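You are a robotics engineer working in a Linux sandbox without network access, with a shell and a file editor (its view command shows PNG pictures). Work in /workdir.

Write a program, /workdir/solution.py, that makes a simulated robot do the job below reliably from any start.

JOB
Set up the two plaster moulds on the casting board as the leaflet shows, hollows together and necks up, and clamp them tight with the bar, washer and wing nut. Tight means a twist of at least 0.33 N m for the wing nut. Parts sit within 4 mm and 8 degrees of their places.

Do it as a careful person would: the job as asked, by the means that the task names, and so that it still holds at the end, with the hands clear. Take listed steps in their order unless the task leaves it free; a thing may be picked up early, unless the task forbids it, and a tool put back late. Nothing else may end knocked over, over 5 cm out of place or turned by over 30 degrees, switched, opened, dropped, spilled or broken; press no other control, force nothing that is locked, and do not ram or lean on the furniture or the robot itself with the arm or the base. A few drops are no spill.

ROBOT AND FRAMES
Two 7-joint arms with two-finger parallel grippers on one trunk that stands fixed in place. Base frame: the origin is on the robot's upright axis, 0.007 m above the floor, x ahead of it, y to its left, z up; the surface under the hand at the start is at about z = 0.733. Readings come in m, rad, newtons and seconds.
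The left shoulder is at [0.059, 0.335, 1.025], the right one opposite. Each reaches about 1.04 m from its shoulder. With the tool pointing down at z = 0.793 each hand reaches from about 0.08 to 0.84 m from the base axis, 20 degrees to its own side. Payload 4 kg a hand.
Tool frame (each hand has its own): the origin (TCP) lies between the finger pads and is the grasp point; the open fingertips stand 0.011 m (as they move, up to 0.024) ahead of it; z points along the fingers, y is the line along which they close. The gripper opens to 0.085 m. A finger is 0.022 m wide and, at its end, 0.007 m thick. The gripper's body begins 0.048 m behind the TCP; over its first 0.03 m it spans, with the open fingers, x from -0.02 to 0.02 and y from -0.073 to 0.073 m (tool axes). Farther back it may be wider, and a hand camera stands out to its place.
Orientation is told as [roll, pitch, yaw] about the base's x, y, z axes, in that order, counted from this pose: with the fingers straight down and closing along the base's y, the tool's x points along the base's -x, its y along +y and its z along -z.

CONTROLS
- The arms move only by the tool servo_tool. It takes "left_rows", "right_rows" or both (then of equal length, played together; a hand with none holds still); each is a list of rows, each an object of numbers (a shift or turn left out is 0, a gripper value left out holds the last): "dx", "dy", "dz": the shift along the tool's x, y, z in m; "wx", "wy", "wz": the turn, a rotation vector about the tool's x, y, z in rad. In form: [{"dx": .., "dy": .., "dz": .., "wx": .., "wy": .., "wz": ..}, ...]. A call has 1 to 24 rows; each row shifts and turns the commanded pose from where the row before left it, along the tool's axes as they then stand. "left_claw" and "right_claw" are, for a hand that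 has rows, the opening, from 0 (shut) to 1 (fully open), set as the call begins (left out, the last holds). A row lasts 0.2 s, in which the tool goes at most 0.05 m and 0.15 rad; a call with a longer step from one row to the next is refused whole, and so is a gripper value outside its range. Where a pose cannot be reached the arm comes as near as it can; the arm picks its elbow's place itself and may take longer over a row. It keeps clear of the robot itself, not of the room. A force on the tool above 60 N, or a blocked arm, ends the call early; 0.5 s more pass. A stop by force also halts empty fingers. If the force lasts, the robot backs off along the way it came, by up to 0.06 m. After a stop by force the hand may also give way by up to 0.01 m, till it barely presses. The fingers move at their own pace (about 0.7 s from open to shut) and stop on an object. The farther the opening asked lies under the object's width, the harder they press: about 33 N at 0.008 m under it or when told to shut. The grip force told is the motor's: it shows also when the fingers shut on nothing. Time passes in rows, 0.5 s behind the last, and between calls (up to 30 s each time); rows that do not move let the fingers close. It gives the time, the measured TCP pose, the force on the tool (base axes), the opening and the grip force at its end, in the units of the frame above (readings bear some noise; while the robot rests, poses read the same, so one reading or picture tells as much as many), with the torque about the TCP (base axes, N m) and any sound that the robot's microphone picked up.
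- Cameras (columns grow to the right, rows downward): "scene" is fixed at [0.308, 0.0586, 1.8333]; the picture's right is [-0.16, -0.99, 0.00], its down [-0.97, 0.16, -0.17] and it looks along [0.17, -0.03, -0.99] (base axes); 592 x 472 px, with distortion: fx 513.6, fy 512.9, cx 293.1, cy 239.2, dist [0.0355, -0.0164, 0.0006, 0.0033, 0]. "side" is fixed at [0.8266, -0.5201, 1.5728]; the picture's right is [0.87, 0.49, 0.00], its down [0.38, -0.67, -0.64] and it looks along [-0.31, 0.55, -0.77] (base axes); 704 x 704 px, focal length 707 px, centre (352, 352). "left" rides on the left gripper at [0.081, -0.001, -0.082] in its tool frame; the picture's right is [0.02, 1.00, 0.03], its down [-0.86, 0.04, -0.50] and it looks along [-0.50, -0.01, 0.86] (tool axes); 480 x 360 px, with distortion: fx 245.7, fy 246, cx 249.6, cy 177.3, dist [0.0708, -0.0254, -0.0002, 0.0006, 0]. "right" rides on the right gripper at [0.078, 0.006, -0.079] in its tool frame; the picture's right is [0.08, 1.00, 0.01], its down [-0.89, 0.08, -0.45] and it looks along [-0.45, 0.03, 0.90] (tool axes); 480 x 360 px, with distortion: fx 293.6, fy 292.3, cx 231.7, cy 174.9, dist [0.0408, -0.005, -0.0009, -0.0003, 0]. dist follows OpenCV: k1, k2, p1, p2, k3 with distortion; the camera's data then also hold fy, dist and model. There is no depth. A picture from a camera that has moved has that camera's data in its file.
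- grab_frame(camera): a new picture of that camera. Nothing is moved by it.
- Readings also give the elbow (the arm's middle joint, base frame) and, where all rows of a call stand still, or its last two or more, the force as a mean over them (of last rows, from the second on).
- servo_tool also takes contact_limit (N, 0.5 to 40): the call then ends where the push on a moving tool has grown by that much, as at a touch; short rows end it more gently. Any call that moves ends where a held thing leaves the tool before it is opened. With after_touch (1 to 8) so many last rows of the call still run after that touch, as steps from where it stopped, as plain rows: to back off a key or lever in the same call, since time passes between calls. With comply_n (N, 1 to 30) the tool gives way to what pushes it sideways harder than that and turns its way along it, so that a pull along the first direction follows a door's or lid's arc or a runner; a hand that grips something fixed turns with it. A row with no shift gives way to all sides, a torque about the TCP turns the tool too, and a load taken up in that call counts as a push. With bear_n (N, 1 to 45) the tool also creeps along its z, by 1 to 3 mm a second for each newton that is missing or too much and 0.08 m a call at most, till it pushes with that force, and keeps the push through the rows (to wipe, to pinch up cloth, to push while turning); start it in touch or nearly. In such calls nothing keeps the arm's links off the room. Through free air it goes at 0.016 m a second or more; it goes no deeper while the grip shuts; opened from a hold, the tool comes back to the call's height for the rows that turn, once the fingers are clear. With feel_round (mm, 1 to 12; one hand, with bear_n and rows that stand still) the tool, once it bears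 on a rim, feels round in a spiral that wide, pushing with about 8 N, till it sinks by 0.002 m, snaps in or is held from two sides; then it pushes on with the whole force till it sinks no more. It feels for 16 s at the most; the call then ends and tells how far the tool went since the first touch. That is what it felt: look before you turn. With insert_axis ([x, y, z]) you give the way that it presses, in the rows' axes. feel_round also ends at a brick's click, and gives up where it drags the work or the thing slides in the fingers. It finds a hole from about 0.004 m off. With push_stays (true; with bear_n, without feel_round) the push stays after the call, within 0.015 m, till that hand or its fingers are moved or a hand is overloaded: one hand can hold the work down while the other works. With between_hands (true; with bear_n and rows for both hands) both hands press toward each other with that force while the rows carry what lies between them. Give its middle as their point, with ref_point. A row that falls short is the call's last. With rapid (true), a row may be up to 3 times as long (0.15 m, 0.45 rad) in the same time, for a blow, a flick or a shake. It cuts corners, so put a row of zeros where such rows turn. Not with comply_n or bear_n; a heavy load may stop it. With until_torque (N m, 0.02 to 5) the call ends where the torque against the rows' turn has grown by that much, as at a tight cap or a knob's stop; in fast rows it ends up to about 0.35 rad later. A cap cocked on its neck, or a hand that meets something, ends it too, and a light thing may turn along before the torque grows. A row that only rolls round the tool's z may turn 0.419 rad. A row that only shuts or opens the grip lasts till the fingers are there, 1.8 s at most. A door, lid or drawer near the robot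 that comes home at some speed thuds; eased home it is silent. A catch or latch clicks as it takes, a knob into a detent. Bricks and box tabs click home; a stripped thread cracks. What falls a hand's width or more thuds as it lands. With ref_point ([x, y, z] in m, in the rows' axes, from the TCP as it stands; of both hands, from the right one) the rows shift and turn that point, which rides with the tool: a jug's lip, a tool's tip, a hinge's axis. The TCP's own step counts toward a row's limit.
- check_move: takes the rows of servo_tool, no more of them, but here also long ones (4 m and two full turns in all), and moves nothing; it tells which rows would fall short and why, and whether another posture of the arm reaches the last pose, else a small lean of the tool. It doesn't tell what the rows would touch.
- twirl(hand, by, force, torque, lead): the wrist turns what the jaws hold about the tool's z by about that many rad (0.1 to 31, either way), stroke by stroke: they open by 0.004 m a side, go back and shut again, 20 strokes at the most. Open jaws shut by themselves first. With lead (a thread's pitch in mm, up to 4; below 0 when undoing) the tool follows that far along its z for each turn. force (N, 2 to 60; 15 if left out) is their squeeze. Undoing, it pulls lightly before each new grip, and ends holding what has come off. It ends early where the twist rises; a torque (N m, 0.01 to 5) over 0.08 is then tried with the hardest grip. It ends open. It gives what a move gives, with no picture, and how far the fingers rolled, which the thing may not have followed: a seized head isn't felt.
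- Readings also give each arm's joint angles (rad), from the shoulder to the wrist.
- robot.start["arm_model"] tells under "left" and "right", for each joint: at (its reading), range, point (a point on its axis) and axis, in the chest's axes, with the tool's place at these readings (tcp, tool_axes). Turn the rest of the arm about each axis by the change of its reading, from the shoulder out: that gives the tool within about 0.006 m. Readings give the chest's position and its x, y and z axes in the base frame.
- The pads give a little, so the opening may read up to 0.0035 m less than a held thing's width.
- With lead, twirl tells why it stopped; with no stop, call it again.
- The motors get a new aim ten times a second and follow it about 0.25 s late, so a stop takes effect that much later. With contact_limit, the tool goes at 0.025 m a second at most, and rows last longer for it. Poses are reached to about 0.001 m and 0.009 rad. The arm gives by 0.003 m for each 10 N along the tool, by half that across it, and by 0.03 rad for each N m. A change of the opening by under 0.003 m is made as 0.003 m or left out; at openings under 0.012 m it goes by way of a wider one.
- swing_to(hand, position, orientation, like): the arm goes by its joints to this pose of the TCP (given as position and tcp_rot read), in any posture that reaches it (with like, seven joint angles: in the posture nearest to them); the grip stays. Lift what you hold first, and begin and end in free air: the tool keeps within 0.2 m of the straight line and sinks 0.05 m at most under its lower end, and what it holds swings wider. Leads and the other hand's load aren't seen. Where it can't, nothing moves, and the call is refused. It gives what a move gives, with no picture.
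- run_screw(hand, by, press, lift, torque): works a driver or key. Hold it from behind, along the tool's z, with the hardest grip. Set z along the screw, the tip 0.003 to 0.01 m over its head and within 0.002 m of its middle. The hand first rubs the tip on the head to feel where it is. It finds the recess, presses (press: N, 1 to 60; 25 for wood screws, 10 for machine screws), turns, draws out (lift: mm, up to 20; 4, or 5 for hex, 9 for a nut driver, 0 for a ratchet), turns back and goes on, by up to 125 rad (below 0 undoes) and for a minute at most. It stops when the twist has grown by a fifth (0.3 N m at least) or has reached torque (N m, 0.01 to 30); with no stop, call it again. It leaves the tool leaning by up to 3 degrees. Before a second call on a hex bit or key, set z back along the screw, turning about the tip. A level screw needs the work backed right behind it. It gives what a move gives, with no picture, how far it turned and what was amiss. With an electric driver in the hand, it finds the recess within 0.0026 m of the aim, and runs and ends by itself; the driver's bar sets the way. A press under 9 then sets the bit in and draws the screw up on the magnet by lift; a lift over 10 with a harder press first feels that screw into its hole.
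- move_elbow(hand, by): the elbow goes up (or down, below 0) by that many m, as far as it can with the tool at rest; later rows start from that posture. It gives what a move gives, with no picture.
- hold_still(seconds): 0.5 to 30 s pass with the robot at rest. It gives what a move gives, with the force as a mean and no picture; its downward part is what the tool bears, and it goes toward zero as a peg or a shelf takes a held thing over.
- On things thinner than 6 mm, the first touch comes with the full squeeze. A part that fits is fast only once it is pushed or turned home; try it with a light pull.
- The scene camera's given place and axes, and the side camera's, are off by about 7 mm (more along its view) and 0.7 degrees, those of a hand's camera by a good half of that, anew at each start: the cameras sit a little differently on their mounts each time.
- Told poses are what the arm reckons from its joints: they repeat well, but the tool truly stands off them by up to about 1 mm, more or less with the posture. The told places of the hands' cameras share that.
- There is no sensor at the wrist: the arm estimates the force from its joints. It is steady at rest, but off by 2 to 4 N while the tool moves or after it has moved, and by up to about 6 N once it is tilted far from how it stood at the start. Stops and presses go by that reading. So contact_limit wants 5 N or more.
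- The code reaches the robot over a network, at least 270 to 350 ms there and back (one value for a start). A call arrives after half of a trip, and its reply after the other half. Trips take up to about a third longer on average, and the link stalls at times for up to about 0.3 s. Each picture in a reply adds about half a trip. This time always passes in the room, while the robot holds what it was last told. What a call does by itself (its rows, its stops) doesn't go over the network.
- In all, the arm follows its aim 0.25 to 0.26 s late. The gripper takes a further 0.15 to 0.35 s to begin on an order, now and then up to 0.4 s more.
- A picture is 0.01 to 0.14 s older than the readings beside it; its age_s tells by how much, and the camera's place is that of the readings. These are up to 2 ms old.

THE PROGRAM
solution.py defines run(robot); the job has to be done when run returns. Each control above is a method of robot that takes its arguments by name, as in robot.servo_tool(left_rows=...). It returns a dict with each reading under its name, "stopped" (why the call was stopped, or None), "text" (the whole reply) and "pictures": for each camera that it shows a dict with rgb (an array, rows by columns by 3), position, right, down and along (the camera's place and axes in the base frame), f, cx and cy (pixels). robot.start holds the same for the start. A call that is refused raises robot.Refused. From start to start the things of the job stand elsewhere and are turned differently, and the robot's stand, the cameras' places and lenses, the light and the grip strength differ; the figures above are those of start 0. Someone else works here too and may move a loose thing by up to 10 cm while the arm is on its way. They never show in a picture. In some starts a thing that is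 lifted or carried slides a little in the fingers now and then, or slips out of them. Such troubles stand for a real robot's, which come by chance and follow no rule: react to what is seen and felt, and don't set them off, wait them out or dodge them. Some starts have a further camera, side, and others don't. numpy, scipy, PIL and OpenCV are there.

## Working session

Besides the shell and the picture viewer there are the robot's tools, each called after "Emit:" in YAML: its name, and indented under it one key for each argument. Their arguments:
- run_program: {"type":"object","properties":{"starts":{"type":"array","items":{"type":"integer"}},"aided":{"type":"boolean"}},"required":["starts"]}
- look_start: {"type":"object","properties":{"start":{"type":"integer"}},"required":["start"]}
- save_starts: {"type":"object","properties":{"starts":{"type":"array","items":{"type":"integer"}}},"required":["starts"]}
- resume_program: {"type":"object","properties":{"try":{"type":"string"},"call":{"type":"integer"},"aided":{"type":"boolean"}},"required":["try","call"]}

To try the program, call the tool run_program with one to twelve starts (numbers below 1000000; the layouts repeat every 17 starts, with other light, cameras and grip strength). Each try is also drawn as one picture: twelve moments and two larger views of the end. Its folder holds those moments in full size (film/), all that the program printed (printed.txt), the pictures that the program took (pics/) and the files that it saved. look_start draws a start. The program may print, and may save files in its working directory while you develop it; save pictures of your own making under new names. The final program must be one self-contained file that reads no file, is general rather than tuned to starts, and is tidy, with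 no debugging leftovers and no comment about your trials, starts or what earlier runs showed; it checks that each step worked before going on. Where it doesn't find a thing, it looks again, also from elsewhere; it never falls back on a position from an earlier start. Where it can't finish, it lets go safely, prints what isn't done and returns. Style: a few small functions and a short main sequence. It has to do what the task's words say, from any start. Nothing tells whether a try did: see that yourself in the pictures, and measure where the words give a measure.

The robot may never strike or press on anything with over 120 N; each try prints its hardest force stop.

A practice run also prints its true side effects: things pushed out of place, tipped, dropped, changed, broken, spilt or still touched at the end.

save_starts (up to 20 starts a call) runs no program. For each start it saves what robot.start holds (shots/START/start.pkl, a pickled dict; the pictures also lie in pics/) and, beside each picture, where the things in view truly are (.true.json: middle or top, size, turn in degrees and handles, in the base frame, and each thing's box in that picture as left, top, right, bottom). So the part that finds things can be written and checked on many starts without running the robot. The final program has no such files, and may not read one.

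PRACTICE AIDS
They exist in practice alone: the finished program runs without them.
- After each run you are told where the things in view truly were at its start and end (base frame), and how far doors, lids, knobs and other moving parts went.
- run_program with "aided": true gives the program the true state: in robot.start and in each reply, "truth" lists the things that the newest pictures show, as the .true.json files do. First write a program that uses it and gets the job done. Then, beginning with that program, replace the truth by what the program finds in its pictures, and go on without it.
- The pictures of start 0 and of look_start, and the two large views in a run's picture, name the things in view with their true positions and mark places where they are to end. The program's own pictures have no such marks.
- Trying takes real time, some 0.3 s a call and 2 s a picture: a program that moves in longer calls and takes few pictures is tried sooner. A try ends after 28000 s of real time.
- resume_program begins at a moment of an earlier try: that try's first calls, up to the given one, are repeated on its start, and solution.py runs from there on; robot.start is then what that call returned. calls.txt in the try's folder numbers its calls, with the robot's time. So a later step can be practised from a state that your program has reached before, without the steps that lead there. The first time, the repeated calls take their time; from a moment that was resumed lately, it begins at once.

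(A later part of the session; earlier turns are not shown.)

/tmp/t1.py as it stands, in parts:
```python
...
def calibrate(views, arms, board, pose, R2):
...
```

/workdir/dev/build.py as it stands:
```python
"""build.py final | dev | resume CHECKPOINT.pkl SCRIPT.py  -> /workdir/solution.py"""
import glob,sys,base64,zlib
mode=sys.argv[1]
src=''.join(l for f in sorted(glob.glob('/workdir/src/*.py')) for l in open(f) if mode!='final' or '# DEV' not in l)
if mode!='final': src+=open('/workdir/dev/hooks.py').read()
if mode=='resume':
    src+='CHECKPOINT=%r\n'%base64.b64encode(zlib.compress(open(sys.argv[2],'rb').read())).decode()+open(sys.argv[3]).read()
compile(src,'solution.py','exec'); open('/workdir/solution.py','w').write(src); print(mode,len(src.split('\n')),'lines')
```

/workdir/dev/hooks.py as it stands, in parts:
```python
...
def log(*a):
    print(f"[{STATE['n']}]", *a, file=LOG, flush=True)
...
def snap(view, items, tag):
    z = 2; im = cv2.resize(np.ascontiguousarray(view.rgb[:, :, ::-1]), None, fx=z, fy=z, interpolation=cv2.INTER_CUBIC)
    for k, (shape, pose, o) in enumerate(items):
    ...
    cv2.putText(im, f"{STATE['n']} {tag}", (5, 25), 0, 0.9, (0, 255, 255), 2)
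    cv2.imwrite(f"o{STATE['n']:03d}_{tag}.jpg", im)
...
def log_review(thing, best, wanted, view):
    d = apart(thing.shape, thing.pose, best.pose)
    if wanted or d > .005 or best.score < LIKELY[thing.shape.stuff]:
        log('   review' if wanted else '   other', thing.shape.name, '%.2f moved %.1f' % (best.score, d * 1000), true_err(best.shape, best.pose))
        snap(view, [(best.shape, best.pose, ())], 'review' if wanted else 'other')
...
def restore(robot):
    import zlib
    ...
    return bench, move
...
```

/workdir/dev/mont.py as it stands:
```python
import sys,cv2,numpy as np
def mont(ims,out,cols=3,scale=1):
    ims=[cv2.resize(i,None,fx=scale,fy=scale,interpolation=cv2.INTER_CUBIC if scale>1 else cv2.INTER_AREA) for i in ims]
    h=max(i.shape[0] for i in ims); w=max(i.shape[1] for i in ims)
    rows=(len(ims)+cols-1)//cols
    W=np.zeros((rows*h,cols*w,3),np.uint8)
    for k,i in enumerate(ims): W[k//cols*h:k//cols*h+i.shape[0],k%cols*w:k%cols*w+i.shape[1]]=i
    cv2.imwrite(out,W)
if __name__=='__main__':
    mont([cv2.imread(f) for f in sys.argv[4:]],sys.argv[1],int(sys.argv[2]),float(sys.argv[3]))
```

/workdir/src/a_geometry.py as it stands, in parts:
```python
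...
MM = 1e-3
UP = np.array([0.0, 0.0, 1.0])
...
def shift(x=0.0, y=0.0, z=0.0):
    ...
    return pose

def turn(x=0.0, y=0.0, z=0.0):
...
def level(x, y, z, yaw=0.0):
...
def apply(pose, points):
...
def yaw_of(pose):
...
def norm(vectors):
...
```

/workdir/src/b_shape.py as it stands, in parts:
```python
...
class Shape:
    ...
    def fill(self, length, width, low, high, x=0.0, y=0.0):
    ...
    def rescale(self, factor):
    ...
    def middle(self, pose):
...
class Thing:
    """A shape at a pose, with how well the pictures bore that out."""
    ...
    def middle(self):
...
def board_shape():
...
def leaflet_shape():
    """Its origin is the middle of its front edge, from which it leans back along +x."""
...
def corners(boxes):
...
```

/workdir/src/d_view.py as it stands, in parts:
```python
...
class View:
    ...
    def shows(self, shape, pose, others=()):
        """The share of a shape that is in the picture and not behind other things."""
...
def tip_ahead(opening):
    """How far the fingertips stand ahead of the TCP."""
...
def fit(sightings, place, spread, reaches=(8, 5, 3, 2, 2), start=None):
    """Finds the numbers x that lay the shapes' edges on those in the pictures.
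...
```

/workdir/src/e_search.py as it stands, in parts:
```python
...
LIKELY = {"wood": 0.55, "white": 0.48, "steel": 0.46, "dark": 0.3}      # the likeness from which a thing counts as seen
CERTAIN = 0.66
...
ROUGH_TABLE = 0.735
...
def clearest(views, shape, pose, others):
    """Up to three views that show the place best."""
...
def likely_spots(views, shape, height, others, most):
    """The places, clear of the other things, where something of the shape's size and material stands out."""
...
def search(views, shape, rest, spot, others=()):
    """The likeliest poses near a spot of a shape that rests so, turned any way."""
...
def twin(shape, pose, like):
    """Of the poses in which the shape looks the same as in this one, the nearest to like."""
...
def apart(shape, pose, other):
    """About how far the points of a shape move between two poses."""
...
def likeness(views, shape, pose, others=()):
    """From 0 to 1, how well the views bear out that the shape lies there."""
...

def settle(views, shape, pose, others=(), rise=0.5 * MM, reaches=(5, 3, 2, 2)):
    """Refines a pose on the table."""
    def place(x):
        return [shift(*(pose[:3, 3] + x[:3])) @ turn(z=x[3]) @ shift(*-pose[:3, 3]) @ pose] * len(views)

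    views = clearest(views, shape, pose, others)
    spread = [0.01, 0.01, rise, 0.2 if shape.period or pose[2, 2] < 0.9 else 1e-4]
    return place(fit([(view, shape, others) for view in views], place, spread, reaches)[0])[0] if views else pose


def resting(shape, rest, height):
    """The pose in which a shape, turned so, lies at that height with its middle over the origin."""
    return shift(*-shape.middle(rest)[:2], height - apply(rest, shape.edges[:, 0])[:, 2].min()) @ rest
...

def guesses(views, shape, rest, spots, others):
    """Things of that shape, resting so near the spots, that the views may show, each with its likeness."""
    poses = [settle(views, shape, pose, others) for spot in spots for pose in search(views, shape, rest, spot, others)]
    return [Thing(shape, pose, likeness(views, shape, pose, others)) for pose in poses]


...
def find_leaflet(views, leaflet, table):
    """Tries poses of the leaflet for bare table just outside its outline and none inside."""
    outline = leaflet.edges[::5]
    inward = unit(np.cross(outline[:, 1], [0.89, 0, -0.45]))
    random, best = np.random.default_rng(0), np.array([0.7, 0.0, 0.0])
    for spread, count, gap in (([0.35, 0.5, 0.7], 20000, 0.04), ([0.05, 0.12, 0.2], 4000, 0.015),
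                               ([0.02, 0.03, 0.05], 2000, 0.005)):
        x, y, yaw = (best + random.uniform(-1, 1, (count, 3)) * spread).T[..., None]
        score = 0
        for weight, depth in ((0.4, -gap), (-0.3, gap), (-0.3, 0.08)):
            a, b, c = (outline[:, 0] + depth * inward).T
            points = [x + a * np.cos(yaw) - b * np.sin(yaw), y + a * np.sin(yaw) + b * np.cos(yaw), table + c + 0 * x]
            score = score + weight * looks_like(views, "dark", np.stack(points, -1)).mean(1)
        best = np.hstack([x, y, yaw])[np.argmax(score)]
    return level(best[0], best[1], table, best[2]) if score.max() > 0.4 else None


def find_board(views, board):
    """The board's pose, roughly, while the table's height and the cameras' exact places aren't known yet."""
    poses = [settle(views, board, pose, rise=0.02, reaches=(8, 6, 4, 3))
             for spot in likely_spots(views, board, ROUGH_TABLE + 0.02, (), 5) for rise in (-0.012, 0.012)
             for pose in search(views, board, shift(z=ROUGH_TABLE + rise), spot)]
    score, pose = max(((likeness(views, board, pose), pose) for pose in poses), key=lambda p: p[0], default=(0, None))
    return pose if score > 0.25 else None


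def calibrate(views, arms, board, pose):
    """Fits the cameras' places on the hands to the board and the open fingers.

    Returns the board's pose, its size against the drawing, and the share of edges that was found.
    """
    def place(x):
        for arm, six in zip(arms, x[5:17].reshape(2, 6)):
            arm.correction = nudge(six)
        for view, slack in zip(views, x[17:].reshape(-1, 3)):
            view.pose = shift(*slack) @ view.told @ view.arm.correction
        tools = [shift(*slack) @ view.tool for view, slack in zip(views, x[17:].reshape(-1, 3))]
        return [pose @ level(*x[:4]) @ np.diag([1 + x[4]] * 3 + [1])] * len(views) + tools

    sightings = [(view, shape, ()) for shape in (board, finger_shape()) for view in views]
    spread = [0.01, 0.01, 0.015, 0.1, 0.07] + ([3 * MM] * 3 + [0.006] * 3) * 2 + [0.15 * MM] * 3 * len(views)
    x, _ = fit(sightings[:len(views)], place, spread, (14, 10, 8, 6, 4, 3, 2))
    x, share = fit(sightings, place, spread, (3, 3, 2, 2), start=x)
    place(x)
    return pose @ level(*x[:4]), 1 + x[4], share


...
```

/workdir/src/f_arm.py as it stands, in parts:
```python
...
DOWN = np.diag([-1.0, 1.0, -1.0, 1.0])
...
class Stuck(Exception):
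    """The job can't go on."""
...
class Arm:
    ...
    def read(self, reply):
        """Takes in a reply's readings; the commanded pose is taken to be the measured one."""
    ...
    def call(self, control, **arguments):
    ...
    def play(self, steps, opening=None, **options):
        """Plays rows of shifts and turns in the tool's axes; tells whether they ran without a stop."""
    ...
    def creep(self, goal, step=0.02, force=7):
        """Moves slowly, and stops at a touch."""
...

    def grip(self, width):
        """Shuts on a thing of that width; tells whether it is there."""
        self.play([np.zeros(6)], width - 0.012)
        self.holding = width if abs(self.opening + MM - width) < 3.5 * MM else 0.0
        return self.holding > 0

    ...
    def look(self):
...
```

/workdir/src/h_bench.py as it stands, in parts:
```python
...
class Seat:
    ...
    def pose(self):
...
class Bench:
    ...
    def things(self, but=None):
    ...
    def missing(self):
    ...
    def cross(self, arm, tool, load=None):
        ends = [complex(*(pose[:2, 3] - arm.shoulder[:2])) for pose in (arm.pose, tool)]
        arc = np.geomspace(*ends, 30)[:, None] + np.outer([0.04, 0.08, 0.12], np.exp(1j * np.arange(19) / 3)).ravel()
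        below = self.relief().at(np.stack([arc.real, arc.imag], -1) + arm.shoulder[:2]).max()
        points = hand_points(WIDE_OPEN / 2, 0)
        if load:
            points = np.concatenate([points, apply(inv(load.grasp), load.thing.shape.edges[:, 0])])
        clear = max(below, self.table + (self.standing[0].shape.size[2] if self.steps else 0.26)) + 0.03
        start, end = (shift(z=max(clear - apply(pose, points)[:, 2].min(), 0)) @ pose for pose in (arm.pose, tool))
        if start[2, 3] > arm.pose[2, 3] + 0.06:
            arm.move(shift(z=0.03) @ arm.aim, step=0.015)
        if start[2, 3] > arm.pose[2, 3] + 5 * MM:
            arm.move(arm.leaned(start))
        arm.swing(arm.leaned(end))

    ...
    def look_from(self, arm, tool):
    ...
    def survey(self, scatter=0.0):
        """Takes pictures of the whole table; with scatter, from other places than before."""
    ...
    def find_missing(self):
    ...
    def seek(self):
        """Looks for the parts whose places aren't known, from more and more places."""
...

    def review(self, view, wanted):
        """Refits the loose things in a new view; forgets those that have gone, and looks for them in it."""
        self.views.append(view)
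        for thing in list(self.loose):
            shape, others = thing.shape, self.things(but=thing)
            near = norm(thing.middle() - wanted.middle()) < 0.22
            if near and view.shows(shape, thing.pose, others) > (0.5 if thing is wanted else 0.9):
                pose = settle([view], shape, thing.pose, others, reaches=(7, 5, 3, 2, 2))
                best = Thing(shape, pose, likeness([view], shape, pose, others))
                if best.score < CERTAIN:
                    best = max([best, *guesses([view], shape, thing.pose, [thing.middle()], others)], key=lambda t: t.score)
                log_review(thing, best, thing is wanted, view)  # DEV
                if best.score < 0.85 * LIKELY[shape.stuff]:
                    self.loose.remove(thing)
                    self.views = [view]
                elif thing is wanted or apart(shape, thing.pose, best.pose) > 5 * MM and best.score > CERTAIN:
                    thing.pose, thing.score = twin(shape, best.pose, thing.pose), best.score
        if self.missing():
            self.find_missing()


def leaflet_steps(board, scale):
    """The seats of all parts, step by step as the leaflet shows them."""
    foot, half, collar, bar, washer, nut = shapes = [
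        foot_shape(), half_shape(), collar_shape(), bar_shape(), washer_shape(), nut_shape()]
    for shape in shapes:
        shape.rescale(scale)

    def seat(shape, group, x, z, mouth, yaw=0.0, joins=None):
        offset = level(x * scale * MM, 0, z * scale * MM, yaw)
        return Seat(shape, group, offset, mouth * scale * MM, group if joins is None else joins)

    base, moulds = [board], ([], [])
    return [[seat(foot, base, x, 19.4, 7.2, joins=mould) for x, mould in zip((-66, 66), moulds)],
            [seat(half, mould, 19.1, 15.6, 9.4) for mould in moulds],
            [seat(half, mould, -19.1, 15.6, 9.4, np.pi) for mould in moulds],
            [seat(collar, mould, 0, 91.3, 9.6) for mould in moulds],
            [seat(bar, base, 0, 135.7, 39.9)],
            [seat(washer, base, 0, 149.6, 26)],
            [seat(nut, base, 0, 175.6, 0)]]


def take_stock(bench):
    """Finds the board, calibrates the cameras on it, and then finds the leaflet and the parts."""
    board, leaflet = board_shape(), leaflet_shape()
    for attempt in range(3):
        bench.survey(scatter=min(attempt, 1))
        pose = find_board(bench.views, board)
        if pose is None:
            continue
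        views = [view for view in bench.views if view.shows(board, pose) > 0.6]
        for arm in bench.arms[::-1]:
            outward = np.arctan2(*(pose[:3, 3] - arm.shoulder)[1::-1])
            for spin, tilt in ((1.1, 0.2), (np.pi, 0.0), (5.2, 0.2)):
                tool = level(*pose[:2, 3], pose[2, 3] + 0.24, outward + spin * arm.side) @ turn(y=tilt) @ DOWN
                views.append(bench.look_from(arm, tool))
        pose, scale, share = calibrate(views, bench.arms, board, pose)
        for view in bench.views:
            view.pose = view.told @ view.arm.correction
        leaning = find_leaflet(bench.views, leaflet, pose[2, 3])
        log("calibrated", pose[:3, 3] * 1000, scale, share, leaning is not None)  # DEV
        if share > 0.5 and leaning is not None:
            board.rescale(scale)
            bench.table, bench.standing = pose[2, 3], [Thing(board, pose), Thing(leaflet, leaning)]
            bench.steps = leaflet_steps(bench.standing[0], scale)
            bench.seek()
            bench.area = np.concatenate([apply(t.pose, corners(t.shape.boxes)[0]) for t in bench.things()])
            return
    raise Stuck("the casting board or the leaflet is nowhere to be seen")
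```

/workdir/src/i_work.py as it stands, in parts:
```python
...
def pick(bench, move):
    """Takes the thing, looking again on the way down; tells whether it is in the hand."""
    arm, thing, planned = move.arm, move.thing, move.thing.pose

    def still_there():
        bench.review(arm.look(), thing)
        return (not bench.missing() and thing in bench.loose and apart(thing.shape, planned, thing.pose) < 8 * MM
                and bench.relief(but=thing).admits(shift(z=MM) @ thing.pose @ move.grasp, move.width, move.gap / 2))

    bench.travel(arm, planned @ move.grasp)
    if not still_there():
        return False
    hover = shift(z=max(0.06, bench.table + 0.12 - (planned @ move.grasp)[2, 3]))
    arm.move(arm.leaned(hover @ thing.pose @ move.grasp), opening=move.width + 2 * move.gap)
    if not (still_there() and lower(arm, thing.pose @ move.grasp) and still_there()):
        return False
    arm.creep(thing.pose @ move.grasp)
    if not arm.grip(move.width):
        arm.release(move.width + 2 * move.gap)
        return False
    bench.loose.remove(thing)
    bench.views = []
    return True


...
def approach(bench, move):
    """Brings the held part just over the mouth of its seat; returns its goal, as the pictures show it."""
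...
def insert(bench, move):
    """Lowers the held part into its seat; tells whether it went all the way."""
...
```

```bash
cd /workdir && cat > dev/ed.py <<'E'
import glob
def rep(old,new,n=1):
    hits=[f for f in glob.glob('/workdir/src/*.py')+['/workdir/dev/hooks.py'] if old in open(f).read()]
    assert len(hits)==1,(len(hits),old[:70])
    s=open(hits[0]).read(); assert s.count(old)==n,(s.count(old),old[:70]); open(hits[0],'w').write(s.replace(old,new))
def redef(head,new):
    """Replaces the function or method whose def line starts with head."""
    hits=[f for f in glob.glob('/workdir/src/*.py') if '\n'+head in open(f).read()]
    assert len(hits)==1,(hits,head)
    L=open(hits[0]).read().split('\n'); i=next(k for k,l in enumerate(L) if l.startswith(head)); ind=len(head)-len(head.lstrip()); j=i+1
    while j<len(L) and (not L[j].strip() or len(L[j])-len(L[j].lstrip())>ind): j+=1
    while not L[j-1].strip(): j-=1
    if not new:
        while j<len(L) and not L[j].strip(): j+=1
    open(hits[0],'w').write('\n'.join(L[:i]+(new.strip('\n').split('\n') if new else [])+L[j:]))
E
cat > /tmp/e.py <<'E'
import sys; sys.path.insert(0,'/workdir/dev')
from ed import *
rep("x, share = fit(sightings, place, spread, (3, 3, 2, 2), start=x)","x, share = fit(sightings, place, spread, (12, 8, 6, 4, 3, 2, 2), start=x)")
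redef("def settle(",'''
def settle(views, shape, pose, others=(), rise=0.5 * MM, reaches=(5, 3, 2, 2)):
    """Refines a pose on the table; returns the thing with its likeness, and the share of its edges that was found."""
    def place(x):
        return [shift(*(pose[:3, 3] + x[:3])) @ turn(z=x[3]) @ shift(*-pose[:3, 3]) @ pose] * 3

    sightings = [(view, shape, others) for view in clearest(views, shape, pose, others)]
    if not sightings:
        return Thing(shape, pose), 0.0
    x, share = fit(sightings, place, [0.01, 0.01, rise, 0.2 if shape.period or pose[2, 2] < 0.9 else 1e-4], reaches)
    return Thing(shape, place(x)[0], likeness(views, shape, place(x)[0], others)), share
''')
redef("def guesses(",'''
def guesses(views, shape, rest, spots, others, **options):
    """Things of that shape, resting so near the spots, that the views may show, each with its likeness."""
    poses = [pose for spot in spots for pose in search(views, shape, rest, spot, others)]
    return [settle(views, shape, pose, others, **options)[0] for pose in poses]


def likeliest(things):
    return max(things, key=lambda thing: thing.score, default=None)
''')
redef("def find_board(",'''
def find_board(views, shape):
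    """The board, roughly, while the table's height and the cameras' exact places aren't known yet."""
    spots = likely_spots(views, shape, ROUGH_TABLE + 0.02, (), 5)
    best = likeliest(thing for height in (ROUGH_TABLE - 0.012, ROUGH_TABLE + 0.012)
                     for thing in guesses(views, shape, shift(z=height), spots, (), rise=0.02, reaches=(8, 6, 4, 3)))
    return best if best and best.score > 0.25 else None
''')
rep("return level(best[0], best[1], table, best[2]) if score.max() > 0.4 else None","return Thing(leaflet, level(best[0], best[1], table, best[2])) if score.max() > 0.4 else None")
redef("def take_stock(",'''
def take_stock(bench):
    """Finds the board and the leaflet, calibrates the cameras on the board, and then finds the parts."""
    for attempt in range(3):
        bench.standing = []
        bench.survey(scatter=min(attempt, 1))
        board = find_board(bench.views, board_shape())
        leaflet = board and find_leaflet(bench.views, leaflet_shape(), board.pose[2, 3])
        if not leaflet:
            continue
        bench.table, bench.standing = board.pose[2, 3], [board, leaflet]
        views = [view for view in bench.views if view.shows(board.shape, board.pose) > 0.6]
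        for arm, (spin, tilt) in itertools.product(bench.arms[::-1], ((1.1, 0.2), (np.pi, 0.0), (5.2, 0.2))):
            yaw = np.arctan2(*(board.middle() - arm.shoulder)[1::-1]) + spin * arm.side
            views.append(bench.look_from(arm, level(*(board.pose[:3, 3] + 0.24 * UP), yaw) @ turn(y=tilt) @ DOWN))
        board.pose, scale, share = calibrate(views, bench.arms, board.shape, board.pose)
        log("calibrated", board.pose[:3, 3] * 1000, scale, share)  # DEV
        for view in bench.views:
            view.pose = view.told @ view.arm.correction
        if share > 0.5:
            board.shape.rescale(scale)
            bench.table, bench.steps = board.pose[2, 3], leaflet_steps(board, scale)
            bench.standing[1] = find_leaflet(bench.views, leaflet.shape, bench.table) or leaflet
            bench.seek()
            bench.area = np.concatenate([apply(t.pose, corners(t.shape.boxes)[0]) for t in bench.things()])
            return
    raise Stuck("the casting board or the leaflet is nowhere to be seen")
''')
rep("self.standing[0].shape.size[2] if self.steps else 0.26","self.standing[0].shape.size[2] if self.standing else 0.26")
redef("    def review(",'''
    def review(self, view, wanted):
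        """Refits the loose things in a new view; forgets those that have gone, and looks for them in it."""
        self.views.append(view)
        for thing in list(self.loose):
            shape, others = thing.shape, self.things(but=thing)
            near = norm(thing.middle() - wanted.middle()) < 0.22
            if near and view.shows(shape, thing.pose, others) > (0.5 if thing is wanted else 0.9):
                best, share = settle([view], shape, thing.pose, others, reaches=(7, 5, 3, 2, 2))
                STATE["scores"] = best.score, share  # DEV
                best.score = max(best.score, share - 0.1)
                if best.score < CERTAIN:
                    best = likeliest([best, *guesses([view], shape, thing.pose, [thing.middle()], others)])
                log_review(thing, best, thing is wanted, view)  # DEV
                if best.score < 0.85 * LIKELY[shape.stuff]:
                    self.loose.remove(thing)
                    self.views = [view]
                elif thing is wanted or apart(shape, thing.pose, best.pose) > 5 * MM and best.score > CERTAIN:
                    thing.pose, thing.score = twin(shape, best.pose, thing.pose), best.score
        if self.missing():
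            self.find_missing()
''')
rep("'%.2f moved %.1f' % (best.score, d * 1000)","'%.2f (%.2f %.2f) moved %.1f' % (best.score, *STATE['scores'], d * 1000)")
rep('''    arm.creep(thing.pose @ move.grasp)
    if not arm.grip''','''    arm.creep(thing.pose @ move.grasp)
    if thing.middle()[2] < bench.table + 0.01 and thing.shape.stuff != "wood":
        arm.feel_table(move.width)
    if not arm.grip''')
rep('''    def grip(self, width):''','''    def feel_table(self, width):
        """Touches the table with the open fingertips, and rises so far that they will shut just clear of it."""
        self.creep(shift(z=-0.015) @ self.aim, step=1.2 * MM, force=6)
        growth = (tip_ahead(width) - tip_ahead(self.opening)) * -self.pose[2, 2]
        self.move(shift(z=growth + MM) @ self.pose)

    def grip(self, width):''')
E
python3 /tmp/e.py; cat > /tmp/r.py <<'E'
def resumed(robot):
    bench, move = restore(robot)
    for step in bench.steps: fill(bench, step)
E
cp /tmp/r.py dev/r_go.py; python3 dev/build.py resume runs/008_start3/cp279.pkl dev/r_go.py
```

```text
resume 1395 lines
```

Emit:
resume_program:
  try: "008_start3"
  call: 279
  aided: true

```text
start 3: the program ran to its end; ended at 734 s after 41 calls; force stops 0; side effects: cm nut is still touched; picture: runs/009_start3/film.png
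truly, at the start (base frame, m): casting board middle [0.529, -0.079, 0.822], turned -91.0 degrees; mould foot middle [0.553, 0.176, 0.75], turned -4.0 degrees; mould collar middle [0.404, 0.391, 0.754], turned 165.0 degrees; mould half middle [0.695, -0.049, 0.778], turned 180.0 degrees; mould half middle [0.612, 0.284, 0.778], turned -49.0 degrees; mould foot middle [0.402, -0.341, 0.75], turned 93.0 degrees; mould collar middle [0.385, -0.172, 0.754], turned -35.0 degrees; mould half middle [0.426, 0.094, 0.778], turned -129.0 degrees; mould half middle [0.64, -0.186, 0.778], turned -129.0 degrees; clamp bar middle [0.355, 0.092, 0.744], turned -82.0 degrees; thrust washer middle [0.697, 0.05, 0.741], turned 40.0 degrees; wing nut middle [0.563, -0.369, 0.744], turned 153.0 degrees; leaflet middle [0.843, -0.069, 0.87], turned -92.0 degrees
truly, at the end (base frame, m): casting board middle [0.529, -0.079, 0.822], turned -91.0 degrees; mould foot middle [0.528, -0.143, 0.769], turned -91.0 degrees; mould collar middle [0.532, -0.015, 0.863], turned 89.0 degrees; mould half middle [0.531, -0.033, 0.814], turned -91.0 degrees; mould half middle [0.532, 0.004, 0.814], turned 89.0 degrees; mould foot middle [0.531, -0.015, 0.769], turned 89.0 degrees; mould collar middle [0.529, -0.143, 0.863], turned -91.0 degrees; mould half middle [0.529, -0.125, 0.814], turned 89.0 degrees; mould half middle [0.528, -0.161, 0.814], turned -91.0 degrees; clamp bar middle [0.529, -0.081, 0.878], turned -91.0 degrees; thrust washer middle [0.529, -0.08, 0.889], turned 128.0 degrees; wing nut middle [0.528, -0.081, 0.922], turned 179.0 degrees; leaflet middle [0.843, -0.069, 0.87], turned -92.0 degrees
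Traceback (most recent call last):
  File "solution.py", line 1388, in run
    try: (resumed if 'resumed' in globals() else _run)(Spy(robot))
         ~~~~~~~~~~~~~~~~~~~~~~~~~~~~~~~~~~~~~~~~~~~~~^^^^^^^^^^^^
  File "solution.py", line 1394, in resumed
    for step in bench.steps: fill(bench, step)
                             ~~~~^^^^^^^^^^^^^
  File "solution.py", line 1277, in fill
    screw_on(bench, move)
    ~~~~~~~~^^^^^^^^^^^^^
  File "solution.py", line 1291, in screw_on
    raise Stuck("screwing is not written")
<run_path>.Stuck: screwing is not written
```

```bash
cd /workdir && cut -c1-170 runs/009_start3/log.txt; sed -n '7,22p' runs/009_start3/trace.txt | sed 's/ q \[[^]]*\]//; s/\["[a-z]* joints.*//' | cut -c1-250; python3 dev/mont.py /tmp/m.jpg 4 0.42 runs/009_start3/o*.jpg
```

```text
[2] MOVE wing nut right SIDE cost 1.50 from [ 569.9 -355.6  761.5] to [542.4 186.  763.8] tilts [-40.   54.9] w 44 gap 9 cpu 1
[7]    review wing nut 0.77 (0.77 0.62) moved 0.9 err [-0.3 -0.8 -0.6] yaw -0.7 tilt 115.0/115
[9]    review wing nut 0.53 (0.25 0.63) moved 1.4 err [ 0.   0.3 -0.7] yaw 0.2 tilt 115.0/115
[17]    held wing nut share 0.49 [ -0.8   0.1   0.6  -0.9 -18.4   0.7]
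[17]        err [ 0.4  0.3 -0.9] yaw 0.8 tilt 21.5/22
[22]   found wing nut [560.5 185.3 747.9] 0.69 err [ 0.5 -0.7 -1.1] yaw 0.6 tilt 0.0/0
[22] MOVE wing nut left seat cost 0.00 from [560.5 185.3 767. ] to [529.5 -79.  938. ] tilts [0. 0.] w 44 gap 9 cpu 3
[27]    review wing nut 0.79 (0.79 0.72) moved 0.8 err [ 0.5 -0.  -1.1] yaw 0.2 tilt 0.0/0
[29]    review wing nut 0.77 (0.77 0.65) moved 0.7 err [ 0.1 -0.6 -1.1] yaw 0.1 tilt 0.0/0
[31]    review wing nut 0.78 (0.78 0.61) moved 0.4 err [ 0.1 -0.3 -1. ] yaw 0.4 tilt 0.0/0
[37]    held wing nut share 0.61 [-0.8 -0.   1.2  0.2  7.9  0.1]
[37]        err [ 0.6 -0.6 -1.4] yaw 0.5 tilt 4.0/4
[37]    track 0.69 err [-0.  -2.  -0.1] yaw -0.1 tilt 0.0/0
[40]    held wing nut share 0.67 [-0.   0.4 -0.2 -0.9  5.9 -0.9]
[40]        err [-0.  -0.7 -1.5] yaw 0.1 tilt 0.2/1
[40]    track 0.60 err [ 0.1 -2.1 -0.1] yaw -0.2 tilt 0.0/0
[41] Traceback (most recent call last):
  File "solution.py", line 1388, in run
    try: (resumed if 'resumed' in globals() else _run)(Spy(robot))
         ~~~~~~~~~~~~~~~~~~~~~~~~~~~~~~~~~~~~~~~~~~~~~^^^^^^^^^^^^
  File "solution.py", line 1394, in resumed
    for step in bench.steps: fill(bench, step)
                             ~~~~^^^^^^^^^^^^^
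  File "solution.py", line 1277, in fill
    screw_on(bench, move)
    ~~~~~~~~^^^^^^^^^^^^^
  File "solution.py", line 1291, in screw_on
    raise Stuck("screwing is not written")
<run_path>.Stuck: screwing is not written

[41] END cpu 3
7 look {'camera': 'right'}
8 servo {'right_rows': (5, [60.5, -0.0, 72.7, 6.6, 2.9, 6.7]), 'contact_limit': 7} -> t661 [ 570.4 -356.3  761.7] F [-0.1, 1.4, -0.3] T [-0.13, 0.15, 0.11] o 0.0624 g 0.0  
9 look {'camera': 'right'}
10 servo {'right_rows': (1, [0.8, -0.7, -0.5, -9.0, 1.9, -11.3]), 'contact_limit': 7} -> t663 [ 570.1 -355.3  761.7] F [0.3, 0.3, -1.0] T [-0.01, 0.21, -0.06] o 0.0624 g 0.1  
11 servo {'right_rows': (13, [9.7, -0.0, 11.5, -0.0, -0.0, 0.0]), 'contact_limit': 6} -> t665 [ 570.7 -355.6  757.9] F [-0.5, 0.3, -0.5] T [0.01, 0.14, 0.2] o 0.0624 g 0.0 stopped in row 8 (right hand): the force on the tool changed by as much as was
12 servo {'right_rows': (1, [-2.5, 0.0, -3.0, 0.0, 0.0, 0.0])} -> t666 [ 570.6 -355.4  760.9] F [0.0, 1.3, -0.8] T [-0.07, 0.14, 0.05] o 0.0624 g 0.1  
13 servo {'right_rows': (1, [0.0, 0.0, 0.0, 0.0, 0.0, 0.0]), 'right_claw': 0.3788824282567957} -> t668 [ 570.7 -355.5  761.1] F [-0.4, 1.5, -1.0] T [-0.2, 0.14, -0.07] o 0.0435 g 53.9  
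14 servo {'right_rows': (3, [-19.2, -0.0, -23.1, 0.0, -0.0, 0.0])} -> t669 [ 570.1 -355.7  792. ] F [-0.1, 1.5, -1.9] T [-0.21, 0.29, -0.21] o 0.0435 g 53.7  
15 servo {'right_rows': (6, [-109.2, 0.2, -131.5, 3.2, 2.5, -0.4])} -> t671 [ 569.9 -355.   962.5] F [-0.6, 0.6, -2.4] T [-0.07, 0.11, -0.02] o 0.0435 g 53.7  
16 swing {'hand': 'right'} -> t680 [542.  186.4 964.9] F [0.5, 2.0, -0.1] T [-0.09, 0.0, -0.52] o 0.0435 g 54.0  []
17 look {'camera': 'right'}
18 servo {'right_rows': (10, [-157.8, 0.3, 109.8, 3.2, 24.4, -1.6]), 'contact_limit': 7} -> t690 [543.3 186.6 772.7] F [0.8, 3.0, 0.0] T [-0.49, 0.07, -0.65] o 0.0435 g 53.1  
19 servo {'right_rows': (5, [-6.9, 0.3, 4.0, -1.0, -3.3, 0.7]), 'contact_limit': 7} -> t692 [543.8 185.5 765.1] F [0.4, 2.9, -0.5] T [-0.45, -0.02, -0.7] o 0.0435 g 53.0  
20 servo {'right_rows': (1, [0.0, 0.0, 0.0, 0.0, 0.0, 0.0]), 'right_claw': 0.6612353694332663} -> t693 [543.4 185.7 765. ] F [0.6, 2.6, 1.7] T [-0.39, 0.14, -0.63] o 0.0564 g 0.0  
21 servo {'right_rows': (5, [58.1, 0.0, -39.0, 0.0, -0.0, -0.0])} -> t695 [543.7 184.3 834.4] F [-0.4, 2.8, 0.8] T [-0.32, 0.17, -0.79] o 0.0564 g 0.1  
22 look {'camera': 'right'}
```

View /tmp/m.jpg

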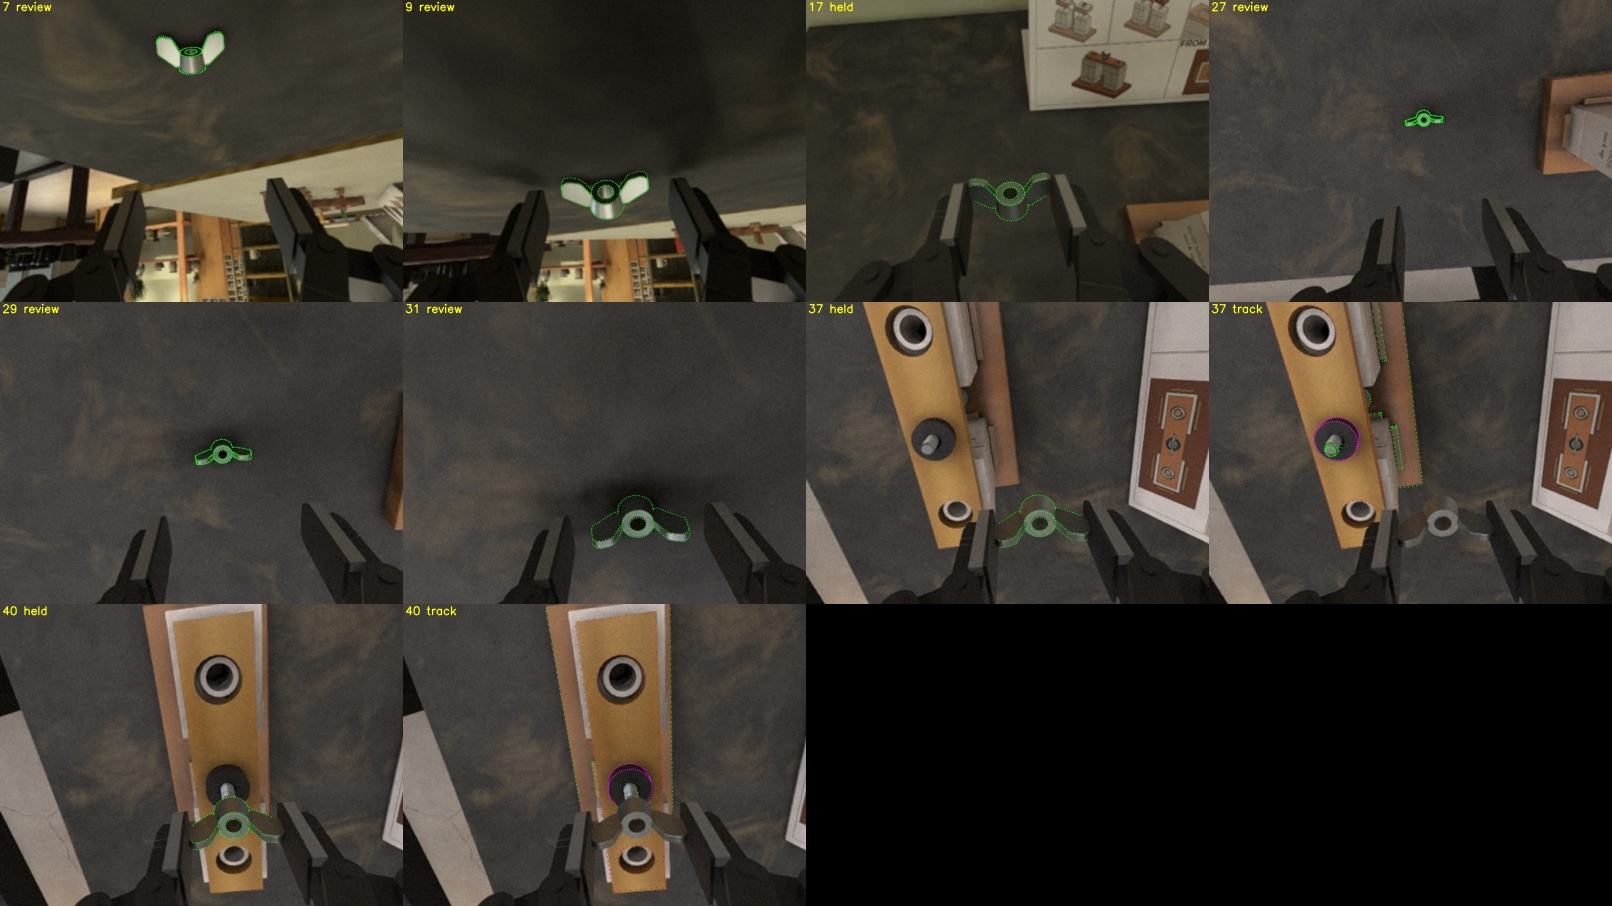

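```bash
cd /workdir && tail -3 runs/009_start3/calls.txt; ls runs/009_start3 | grep cp; tail -3 runs/009_start3/trace.txt | cut -c1-300; cat > /tmp/e.py <<'E'
import sys; sys.path.insert(0,'/workdir/dev')
from ed import *
rep('''            [seat(bar, base, 0, 135.7, 39.9)],
            [seat(washer, base, 0, 149.6, 26)],
            [seat(nut, base, 0, 175.6, 0)]]''','''            [seat(bar, base, 0, 135.7, 39.9, joins=[])],
            [seat(washer, base, 0, 149.6, 26, joins=[])],
            [seat(nut, base, 0, 175.6, 0, joins=[])]]''')
E
python3 /tmp/e.py; cat > /tmp/r.py <<'E'
def nut(arm):
    v = arm.look(); t = {t['name']: t for t in STATE['truth']}
    n = t['wing nut']; log('nut', np.array(n['centre']) * 1000, n['yaw'], n['tilt'], 'board', np.array(t['casting board']['centre']) * 1000, t['casting board']['yaw'], 'tcp', arm.pose[:3, 3] * 1000); snap(v, [], 'n')
def resumed(robot):
    bench, move = restore(robot); arm = move.arm
    del move.seat.group[1:]
    approach(bench, move); nut(arm)
    arm.creep(shift(z=-8 * MM) @ arm.aim, step=MM); nut(arm)
    arm.play([[0, 0, 0, 0, 0, -0.3]] * 8, bear_n=6); nut(arm)
    for k in range(4):
        arm.play([[0, 0, 0, 0, 0, 0.3]] * 4, bear_n=6); nut(arm)
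    arm.play([[0, 0, -0.0005, 0, 0, 0]] * 6, contact_limit=6); nut(arm)
    log(arm.reply['text'])
E
python3 dev/build.py resume runs/009_start3/cp041.pkl /tmp/r.py
```

```text
318 732.6 s servo_tool
319 732.9 s grab_frame
320 734.2 s servo_tool
cp002.pkl
cp022.pkl
cp041.pkl
39 servo {'left_rows': (2, [0.5, 0.4, 20.9, 1.4, 2.1, 1.3]), 'contact_limit': 7} -> t733 [528.6 -79.8 946.6] F [-1.3, -1.3, 0.2] T [0.15, -0.12, 0.07] o 0.0441 g 57.8 q [ 0.7  0.8  0.   0.9 -0.   1.4 -2.3]  ["left joints allow a turn about the tool's z of: [5.76, -0.873]"]
40 look {'camera': 'left'}
41 servo {'left_rows': (1, [-0.1, -0.1, 5.9, 1.8, -3.8, 2.9]), 'contact_limit': 7} -> t734 [528.9 -80.6 940.9] F [-0.7, 0.7, -1.1] T [-0.17, 0.02, 0.03] o 0.0441 g 57.6 q [ 0.7  0.8  0.   0.9 -0.   1.4 -2.3]  ["left joints allow a turn about the tool's z of: [5.76, -0.873]"]
resume 1405 lines
```

```bash
cd /workdir && sed -i 's/\[\[0, 0, 0, 0, 0, -0.3\]\] \* 8/[[0, 0, 0, 0, 0, -0.1]] * 5/' /tmp/r.py && python3 dev/build.py resume runs/009_start3/cp041.pkl /tmp/r.py; cat > dev/tr.sh <<'E'
#!/bin/bash
# tr.sh run from to
sed -n "$2,$3p" /workdir/runs/$1/trace.txt | sed 's/ q \[[^]]*\]//; s/\["[a-z]* joints[^"]*"//; s/; the commanded pose now[^[]*//; s/the force on the tool changed by as much as was asked/TOUCH/; s/_rows//; s/ (\(left\|right\) hand)//; s/\(claw.: 0\.[0-9][0-9]\)[0-9]*/\1/' | tr -d "'" | cut -c1-${4:-330}
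E
chmod +x dev/tr.sh
```

```text
resume 1405 lines
```

Emit:
resume_program:
  try: "009_start3"
  call: 320
  aided: true

```text
start 3: the program ran to its end; ended at 766 s after 24 calls; force stops 0; side effects: cm nut is still touched; picture: runs/010_start3/film.png
truly, at the start (base frame, m): casting board middle [0.529, -0.079, 0.822], turned -91.0 degrees; mould foot middle [0.553, 0.176, 0.75], turned -4.0 degrees; mould collar middle [0.404, 0.391, 0.754], turned 165.0 degrees; mould half middle [0.695, -0.049, 0.778], turned 180.0 degrees; mould half middle [0.612, 0.284, 0.778], turned -49.0 degrees; mould foot middle [0.402, -0.341, 0.75], turned 93.0 degrees; mould collar middle [0.385, -0.172, 0.754], turned -35.0 degrees; mould half middle [0.426, 0.094, 0.778], turned -129.0 degrees; mould half middle [0.64, -0.186, 0.778], turned -129.0 degrees; clamp bar middle [0.355, 0.092, 0.744], turned -82.0 degrees; thrust washer middle [0.697, 0.05, 0.741], turned 40.0 degrees; wing nut middle [0.563, -0.369, 0.744], turned 153.0 degrees; leaflet middle [0.843, -0.069, 0.87], turned -92.0 degrees
truly, at the end (base frame, m): casting board middle [0.529, -0.079, 0.822], turned -91.0 degrees; mould foot middle [0.528, -0.143, 0.769], turned -91.0 degrees; mould collar middle [0.532, -0.015, 0.863], turned 89.0 degrees; mould half middle [0.531, -0.033, 0.814], turned -92.0 degrees; mould half middle [0.532, 0.004, 0.814], turned 89.0 degrees; mould foot middle [0.531, -0.015, 0.769], turned 89.0 degrees; mould collar middle [0.529, -0.143, 0.863], turned -91.0 degrees; mould half middle [0.529, -0.124, 0.814], turned 89.0 degrees; mould half middle [0.528, -0.161, 0.814], turned -91.0 degrees; clamp bar middle [0.529, -0.08, 0.878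], turned -91.0 degrees; thrust washer middle [0.529, -0.08, 0.889], turned 128.0 degrees; wing nut middle [0.529, -0.079, 0.91], turned -67.0 degrees; leaflet middle [0.843, -0.069, 0.87], turned -92.0 degrees
```

```bash
cd /workdir && cut -c1-200 runs/010_start3/log.txt | head -40; dev/tr.sh 010_start3 9 40 | grep -v look
```

```text
[5]    held wing nut share 0.63 [-0.4 -0.2 -0.3  1.  -0.5  0.6]
[5]        err [ 0.5 -0.8 -1.3] yaw -0.2 tilt 4.1/5
[5]    track 0.72 err [-0.1 -0.8 -0.1] yaw -0.2 tilt 0.0/0
[8]    held wing nut share 0.69 [-0.1 -0.   1.  -0.   7.3  0.4]
[8]        err [-0.4 -0.9 -1.5] yaw 0.6 tilt 0.3/1
[8]    track 0.77 err [-0.2 -0.8 -0.1] yaw -0.3 tilt 0.0/0
[10] nut [529. -79. 923.] 178.0 1 board [529. -79. 822.] -91.0 tcp [529.  -78.5 941.6]
[12] nut [529. -79. 915.] 178.0 1 board [529. -79. 822.] -91.0 tcp [529.4 -78.8 933.4]
[14] nut [529. -79. 911.] -153.0 0 board [529. -79. 822.] -91.0 tcp [528.5 -78.9 930.1]
[16] nut [529. -79. 911.] 139.0 0 board [529. -79. 822.] -91.0 tcp [528.9 -79.  929.7]
[18] nut [529. -79. 911.] 70.0 0 board [529. -79. 822.] -91.0 tcp [529.2 -79.3 929.2]
[20] nut [529. -79. 911.] 2.0 0 board [529. -79. 822.] -91.0 tcp [529.1 -79.3 928.8]
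[22] nut [529. -79. 910.] -67.0 0 board [529. -79. 822.] -91.0 tcp [528.8 -79.5 928.4]
[24] nut [529. -79. 910.] -67.0 0 board [529. -79. 822.] -91.0 tcp [528.8 -79.5 928.4]
[24] t: 765.4
left_position: [0.5288, -0.0795, 0.9284]
left_tcp_rot: [-0.016, 0.005, 0.393]
left_wrist_force: [1.3, -0.3, 2.6]
left_ft_torque: [-0.4, 0.17, 0.29]
left_opening: 0.0441
left_grasp_force: 57.2
left_joint angles: [0.417, 0.956, -0.801, 0.937, 0.625, 1.438, 1.71]
left_elbow: [0.3751, 0.1979, 1.271]
right_position: [0.2999, -0.58, 1.0461]
right_tcp_rot: [-0.002, 0.004, 1.574]
right_wrist_force: [1.0, 0.3, -1.1]
right_ft_torque: [0.0, 0.16, -0.16]
right_opening: 0.0564
right_grasp_force: 0.1
right_joint angles: [-0.71, 0.101, 0.11, 1.752, -0.01, 1.286, -0.744]
right_elbow: [0.089, -0.362, 1.4428]
left joints allow a turn about the tool's z of: [1.396, -5.236]
chest position: [0.0, -0.0001, 1.0249]
chest axes: [[1.0, 0.0, 0.0], [0.0, 1.0, 0.0001], [0.0, -0.0001, 1.0]]
[24] END cpu 1
9 servo {left: (1, [0.3, 0.1, 5.3, -0.2, -5.9, -0.6]), contact_limit: 7} -> t745 [529.  -78.5 941.6] F [-0.3, 0.2, 0.8] T [-0.13, 0.04, 0.02] o 0.0441 g 57.4  ]
11 servo {left: (9, [0.1, -0.0, 8.0, 0.0, -0.0, 0.0]), contact_limit: 7} -> t748 [529.4 -78.8 933.4] F [0.4, 0.6, 1.3] T [-0.12, 0.04, -0.03] o 0.0441 g 57.3  ]
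13 servo {left: (5, [0.0, 0.0, 0.0, 0.0, 0.0, -500.0]), bear_n: 6} -> t751 [528.5 -78.9 930.1] F [-2.1, 1.6, 4.4] T [-0.18, -0.15, -0.03] o 0.0441 g 57.8  ]
15 servo {left: (4, [0.0, 0.0, 0.0, 0.0, 0.0, 1200.0]), bear_n: 6} -> t754 [528.9 -79.  929.7] F [-1.0, 1.8, 6.1] T [-0.05, 0.25, 0.12] o 0.0441 g 57.7  ]
17 servo {left: (4, [0.0, 0.0, 0.0, 0.0, 0.0, 1200.0]), bear_n: 6} -> t757 [529.2 -79.3 929.2] F [-2.1, 2.3, 7.4] T [-0.29, -0.07, 0.05] o 0.0441 g 58.1  ]
19 servo {left: (4, [0.0, 0.0, 0.0, 0.0, 0.0, 1200.0]), bear_n: 6} -> t760 [529.1 -79.3 928.8] F [0.2, -0.3, 6.2] T [0.11, 0.34, 0.04] o 0.0441 g 57.8  ]
21 servo {left: (4, [0.0, 0.0, 0.0, 0.0, 0.0, 1200.0]), bear_n: 6} -> t763 [528.8 -79.5 928.4] F [1.4, 1.2, 6.3] T [-0.13, 0.31, 0.28] o 0.0441 g 57.7  ]
23 servo {left: (6, [0.0, 0.0, -3.0, 0.0, 0.0, 0.0]), contact_limit: 6} -> t765 [528.8 -79.5 928.4] F [1.3, -0.3, 2.6] T [-0.4, 0.17, 0.29] o 0.0441 g 57.2  ]
```

```bash
cd /workdir && tail -1 runs/010_start3/calls.txt; head -3 /tmp/r.py > /tmp/head.py; cat /tmp/head.py - > /tmp/r.py <<'E'
def resumed(robot):
    bench, move = restore(robot); arm = move.arm; arm.holding = 0
    arm.play([[0, 0, -0.001, 0, 0, 0]] * 10, contact_limit=8); nut(arm)
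    arm.call('twirl', by=6.3, lead=2.0, torque=0.45); nut(arm)
    arm.call('twirl', by=25, lead=2.0, torque=0.45); nut(arm)
    arm.call('twirl', by=6.3, lead=2.0, torque=0.45); nut(arm)
E
python3 dev/build.py resume runs/009_start3/cp041.pkl /tmp/r.py
```

```text
344 765.7 s grab_frame
resume 1401 lines
```

Emit:
resume_program:
  try: "010_start3"
  call: 344
  aided: true

```text
start 3: the program ran to its end; ended at 904 s after 10 calls; force stops 0; side effects: none; picture: runs/011_start3/film.png
truly, at the start (base frame, m): casting board middle [0.529, -0.079, 0.822], turned -91.0 degrees; mould foot middle [0.553, 0.176, 0.75], turned -4.0 degrees; mould collar middle [0.404, 0.391, 0.754], turned 165.0 degrees; mould half middle [0.695, -0.049, 0.778], turned 180.0 degrees; mould half middle [0.612, 0.284, 0.778], turned -49.0 degrees; mould foot middle [0.402, -0.341, 0.75], turned 93.0 degrees; mould collar middle [0.385, -0.172, 0.754], turned -35.0 degrees; mould half middle [0.426, 0.094, 0.778], turned -129.0 degrees; mould half middle [0.64, -0.186, 0.778], turned -129.0 degrees; clamp bar middle [0.355, 0.092, 0.744], turned -82.0 degrees; thrust washer middle [0.697, 0.05, 0.741], turned 40.0 degrees; wing nut middle [0.563, -0.369, 0.744], turned 153.0 degrees; leaflet middle [0.843, -0.069, 0.87], turned -92.0 degrees
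truly, at the end (base frame, m): casting board middle [0.529, -0.079, 0.822], turned -91.0 degrees; mould foot middle [0.528, -0.143, 0.769], turned -91.0 degrees; mould collar middle [0.532, -0.015, 0.863], turned 89.0 degrees; mould half middle [0.531, -0.033, 0.814], turned -92.0 degrees; mould half middle [0.532, 0.004, 0.814], turned 89.0 degrees; mould foot middle [0.531, -0.015, 0.769], turned 89.0 degrees; mould collar middle [0.529, -0.143, 0.863], turned -91.0 degrees; mould half middle [0.529, -0.124, 0.814], turned 89.0 degrees; mould half middle [0.528, -0.161, 0.814], turned -91.0 degrees; clamp bar middle [0.529, -0.08, 0.878], turned -91.0 degrees; thrust washer middle [0.529, -0.08, 0.889], turned 128.0 degrees; wing nut middle [0.529, -0.079, 0.905], turned -129.0 degrees; leaflet middle [0.843, -0.069, 0.87], turned -92.0 degrees
```

```bash
cd /workdir && cut -c1-200 runs/011_start3/log.txt | head -40; dev/tr.sh 011_start3 1 40 700 | grep -v look
```

```text
[4] nut [529. -79. 910.] -67.0 0 board [529. -79. 822.] -91.0 tcp [528.8 -79.1 928. ]
[6] nut [529. -79. 909.] -68.0 0 board [529. -79. 822.] -91.0 tcp [529.4 -79.2 926.9]
[8] nut [529. -79. 906.] -129.0 0 board [529. -79. 822.] -91.0 tcp [528.7 -79.8 925.1]
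[10] nut [529. -79. 905.] -129.0 0 board [529. -79. 822.] -91.0 tcp [528.3 -79.4 924.5]
[10] END cpu 1
1 hold_ {seconds: 0.5} -> t767 [ 300. -580. 1046.] F [1.0, 0.4, -1.2] T [0.02, 0.17, -0.15] o 0.0564 g 0.0  []
2 hold_ {seconds: 0.5} -> t768 [ 300. -580. 1046.] F [1.0, 0.3, -1.1] T [0.02, 0.15, -0.14] o 0.0564 g 0.1  []
3 servo {left: (10, [0.0, 0.0, -10.0, 0.0, 0.0, 0.0]), contact_limit: 8} -> t771 [528.8 -79.1 928. ] F [1.1, 1.2, 0.6] T [-0.45, 0.16, 0.3] o 0.0441 g 57.4 stopped in row 8: TOUCH
5 twirl {hand: left, by: 6.3, lead: 2.0, torque: 0.45} -> t805 [529.4 -79.2 926.9] F [0.2, 0.3, -0.6] T [-0.07, 0.04, 0.03] o 0.0648 g 0.0  [fingers rolled: 6.301, strokes: 3]
7 twirl {hand: left, by: 25, lead: 2.0, torque: 0.45} -> t870 [528.7 -79.8 925.1] F [-1.2, 2.4, 0.2] T [-0.35, -0.26, 0.05] o 0.0648 g 0.1  [fingers rolled: 13.614, strokes: 5]
9 twirl {hand: left, by: 6.3, lead: 2.0, torque: 0.45} -> t904 [528.3 -79.4 924.5] F [-0.6, 1.3, 0.2] T [-0.22, -0.22, -0.01] o 0.0648 g 0.0  [fingers rolled: 6.283, strokes: 3]
```

```bash
cd /workdir && tail -1 runs/011_start3/calls.txt; cat /tmp/head.py - > /tmp/r.py <<'E'
def extra(arm): log({k: v for k, v in arm.reply.items() if not k.startswith(('left_', 'right_', 'chest', 'text', 'pict', 'truth'))})
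def resumed(robot):
    bench, move = restore(robot); arm = move.arm; arm.holding = 0
    arm.call('twirl', by=12, lead=1.25, torque=0.45); extra(arm); nut(arm)
    arm.grip(0.044); arm.holding = 0; nut(arm)
    for k in range(12):
        arm.play([[0, 0, 0, 0, 0, 0.012]] + [np.zeros(6)] * 3); log('yaw %.2f' % np.degrees(yaw_of(arm.pose)), arm.reply['left_ft_torque'], arm.opening)
        if k % 3 == 2: nut(arm)
E
python3 dev/build.py resume runs/009_start3/cp041.pkl /tmp/r.py
```

```text
354 904.1 s grab_frame
resume 1403 lines
```

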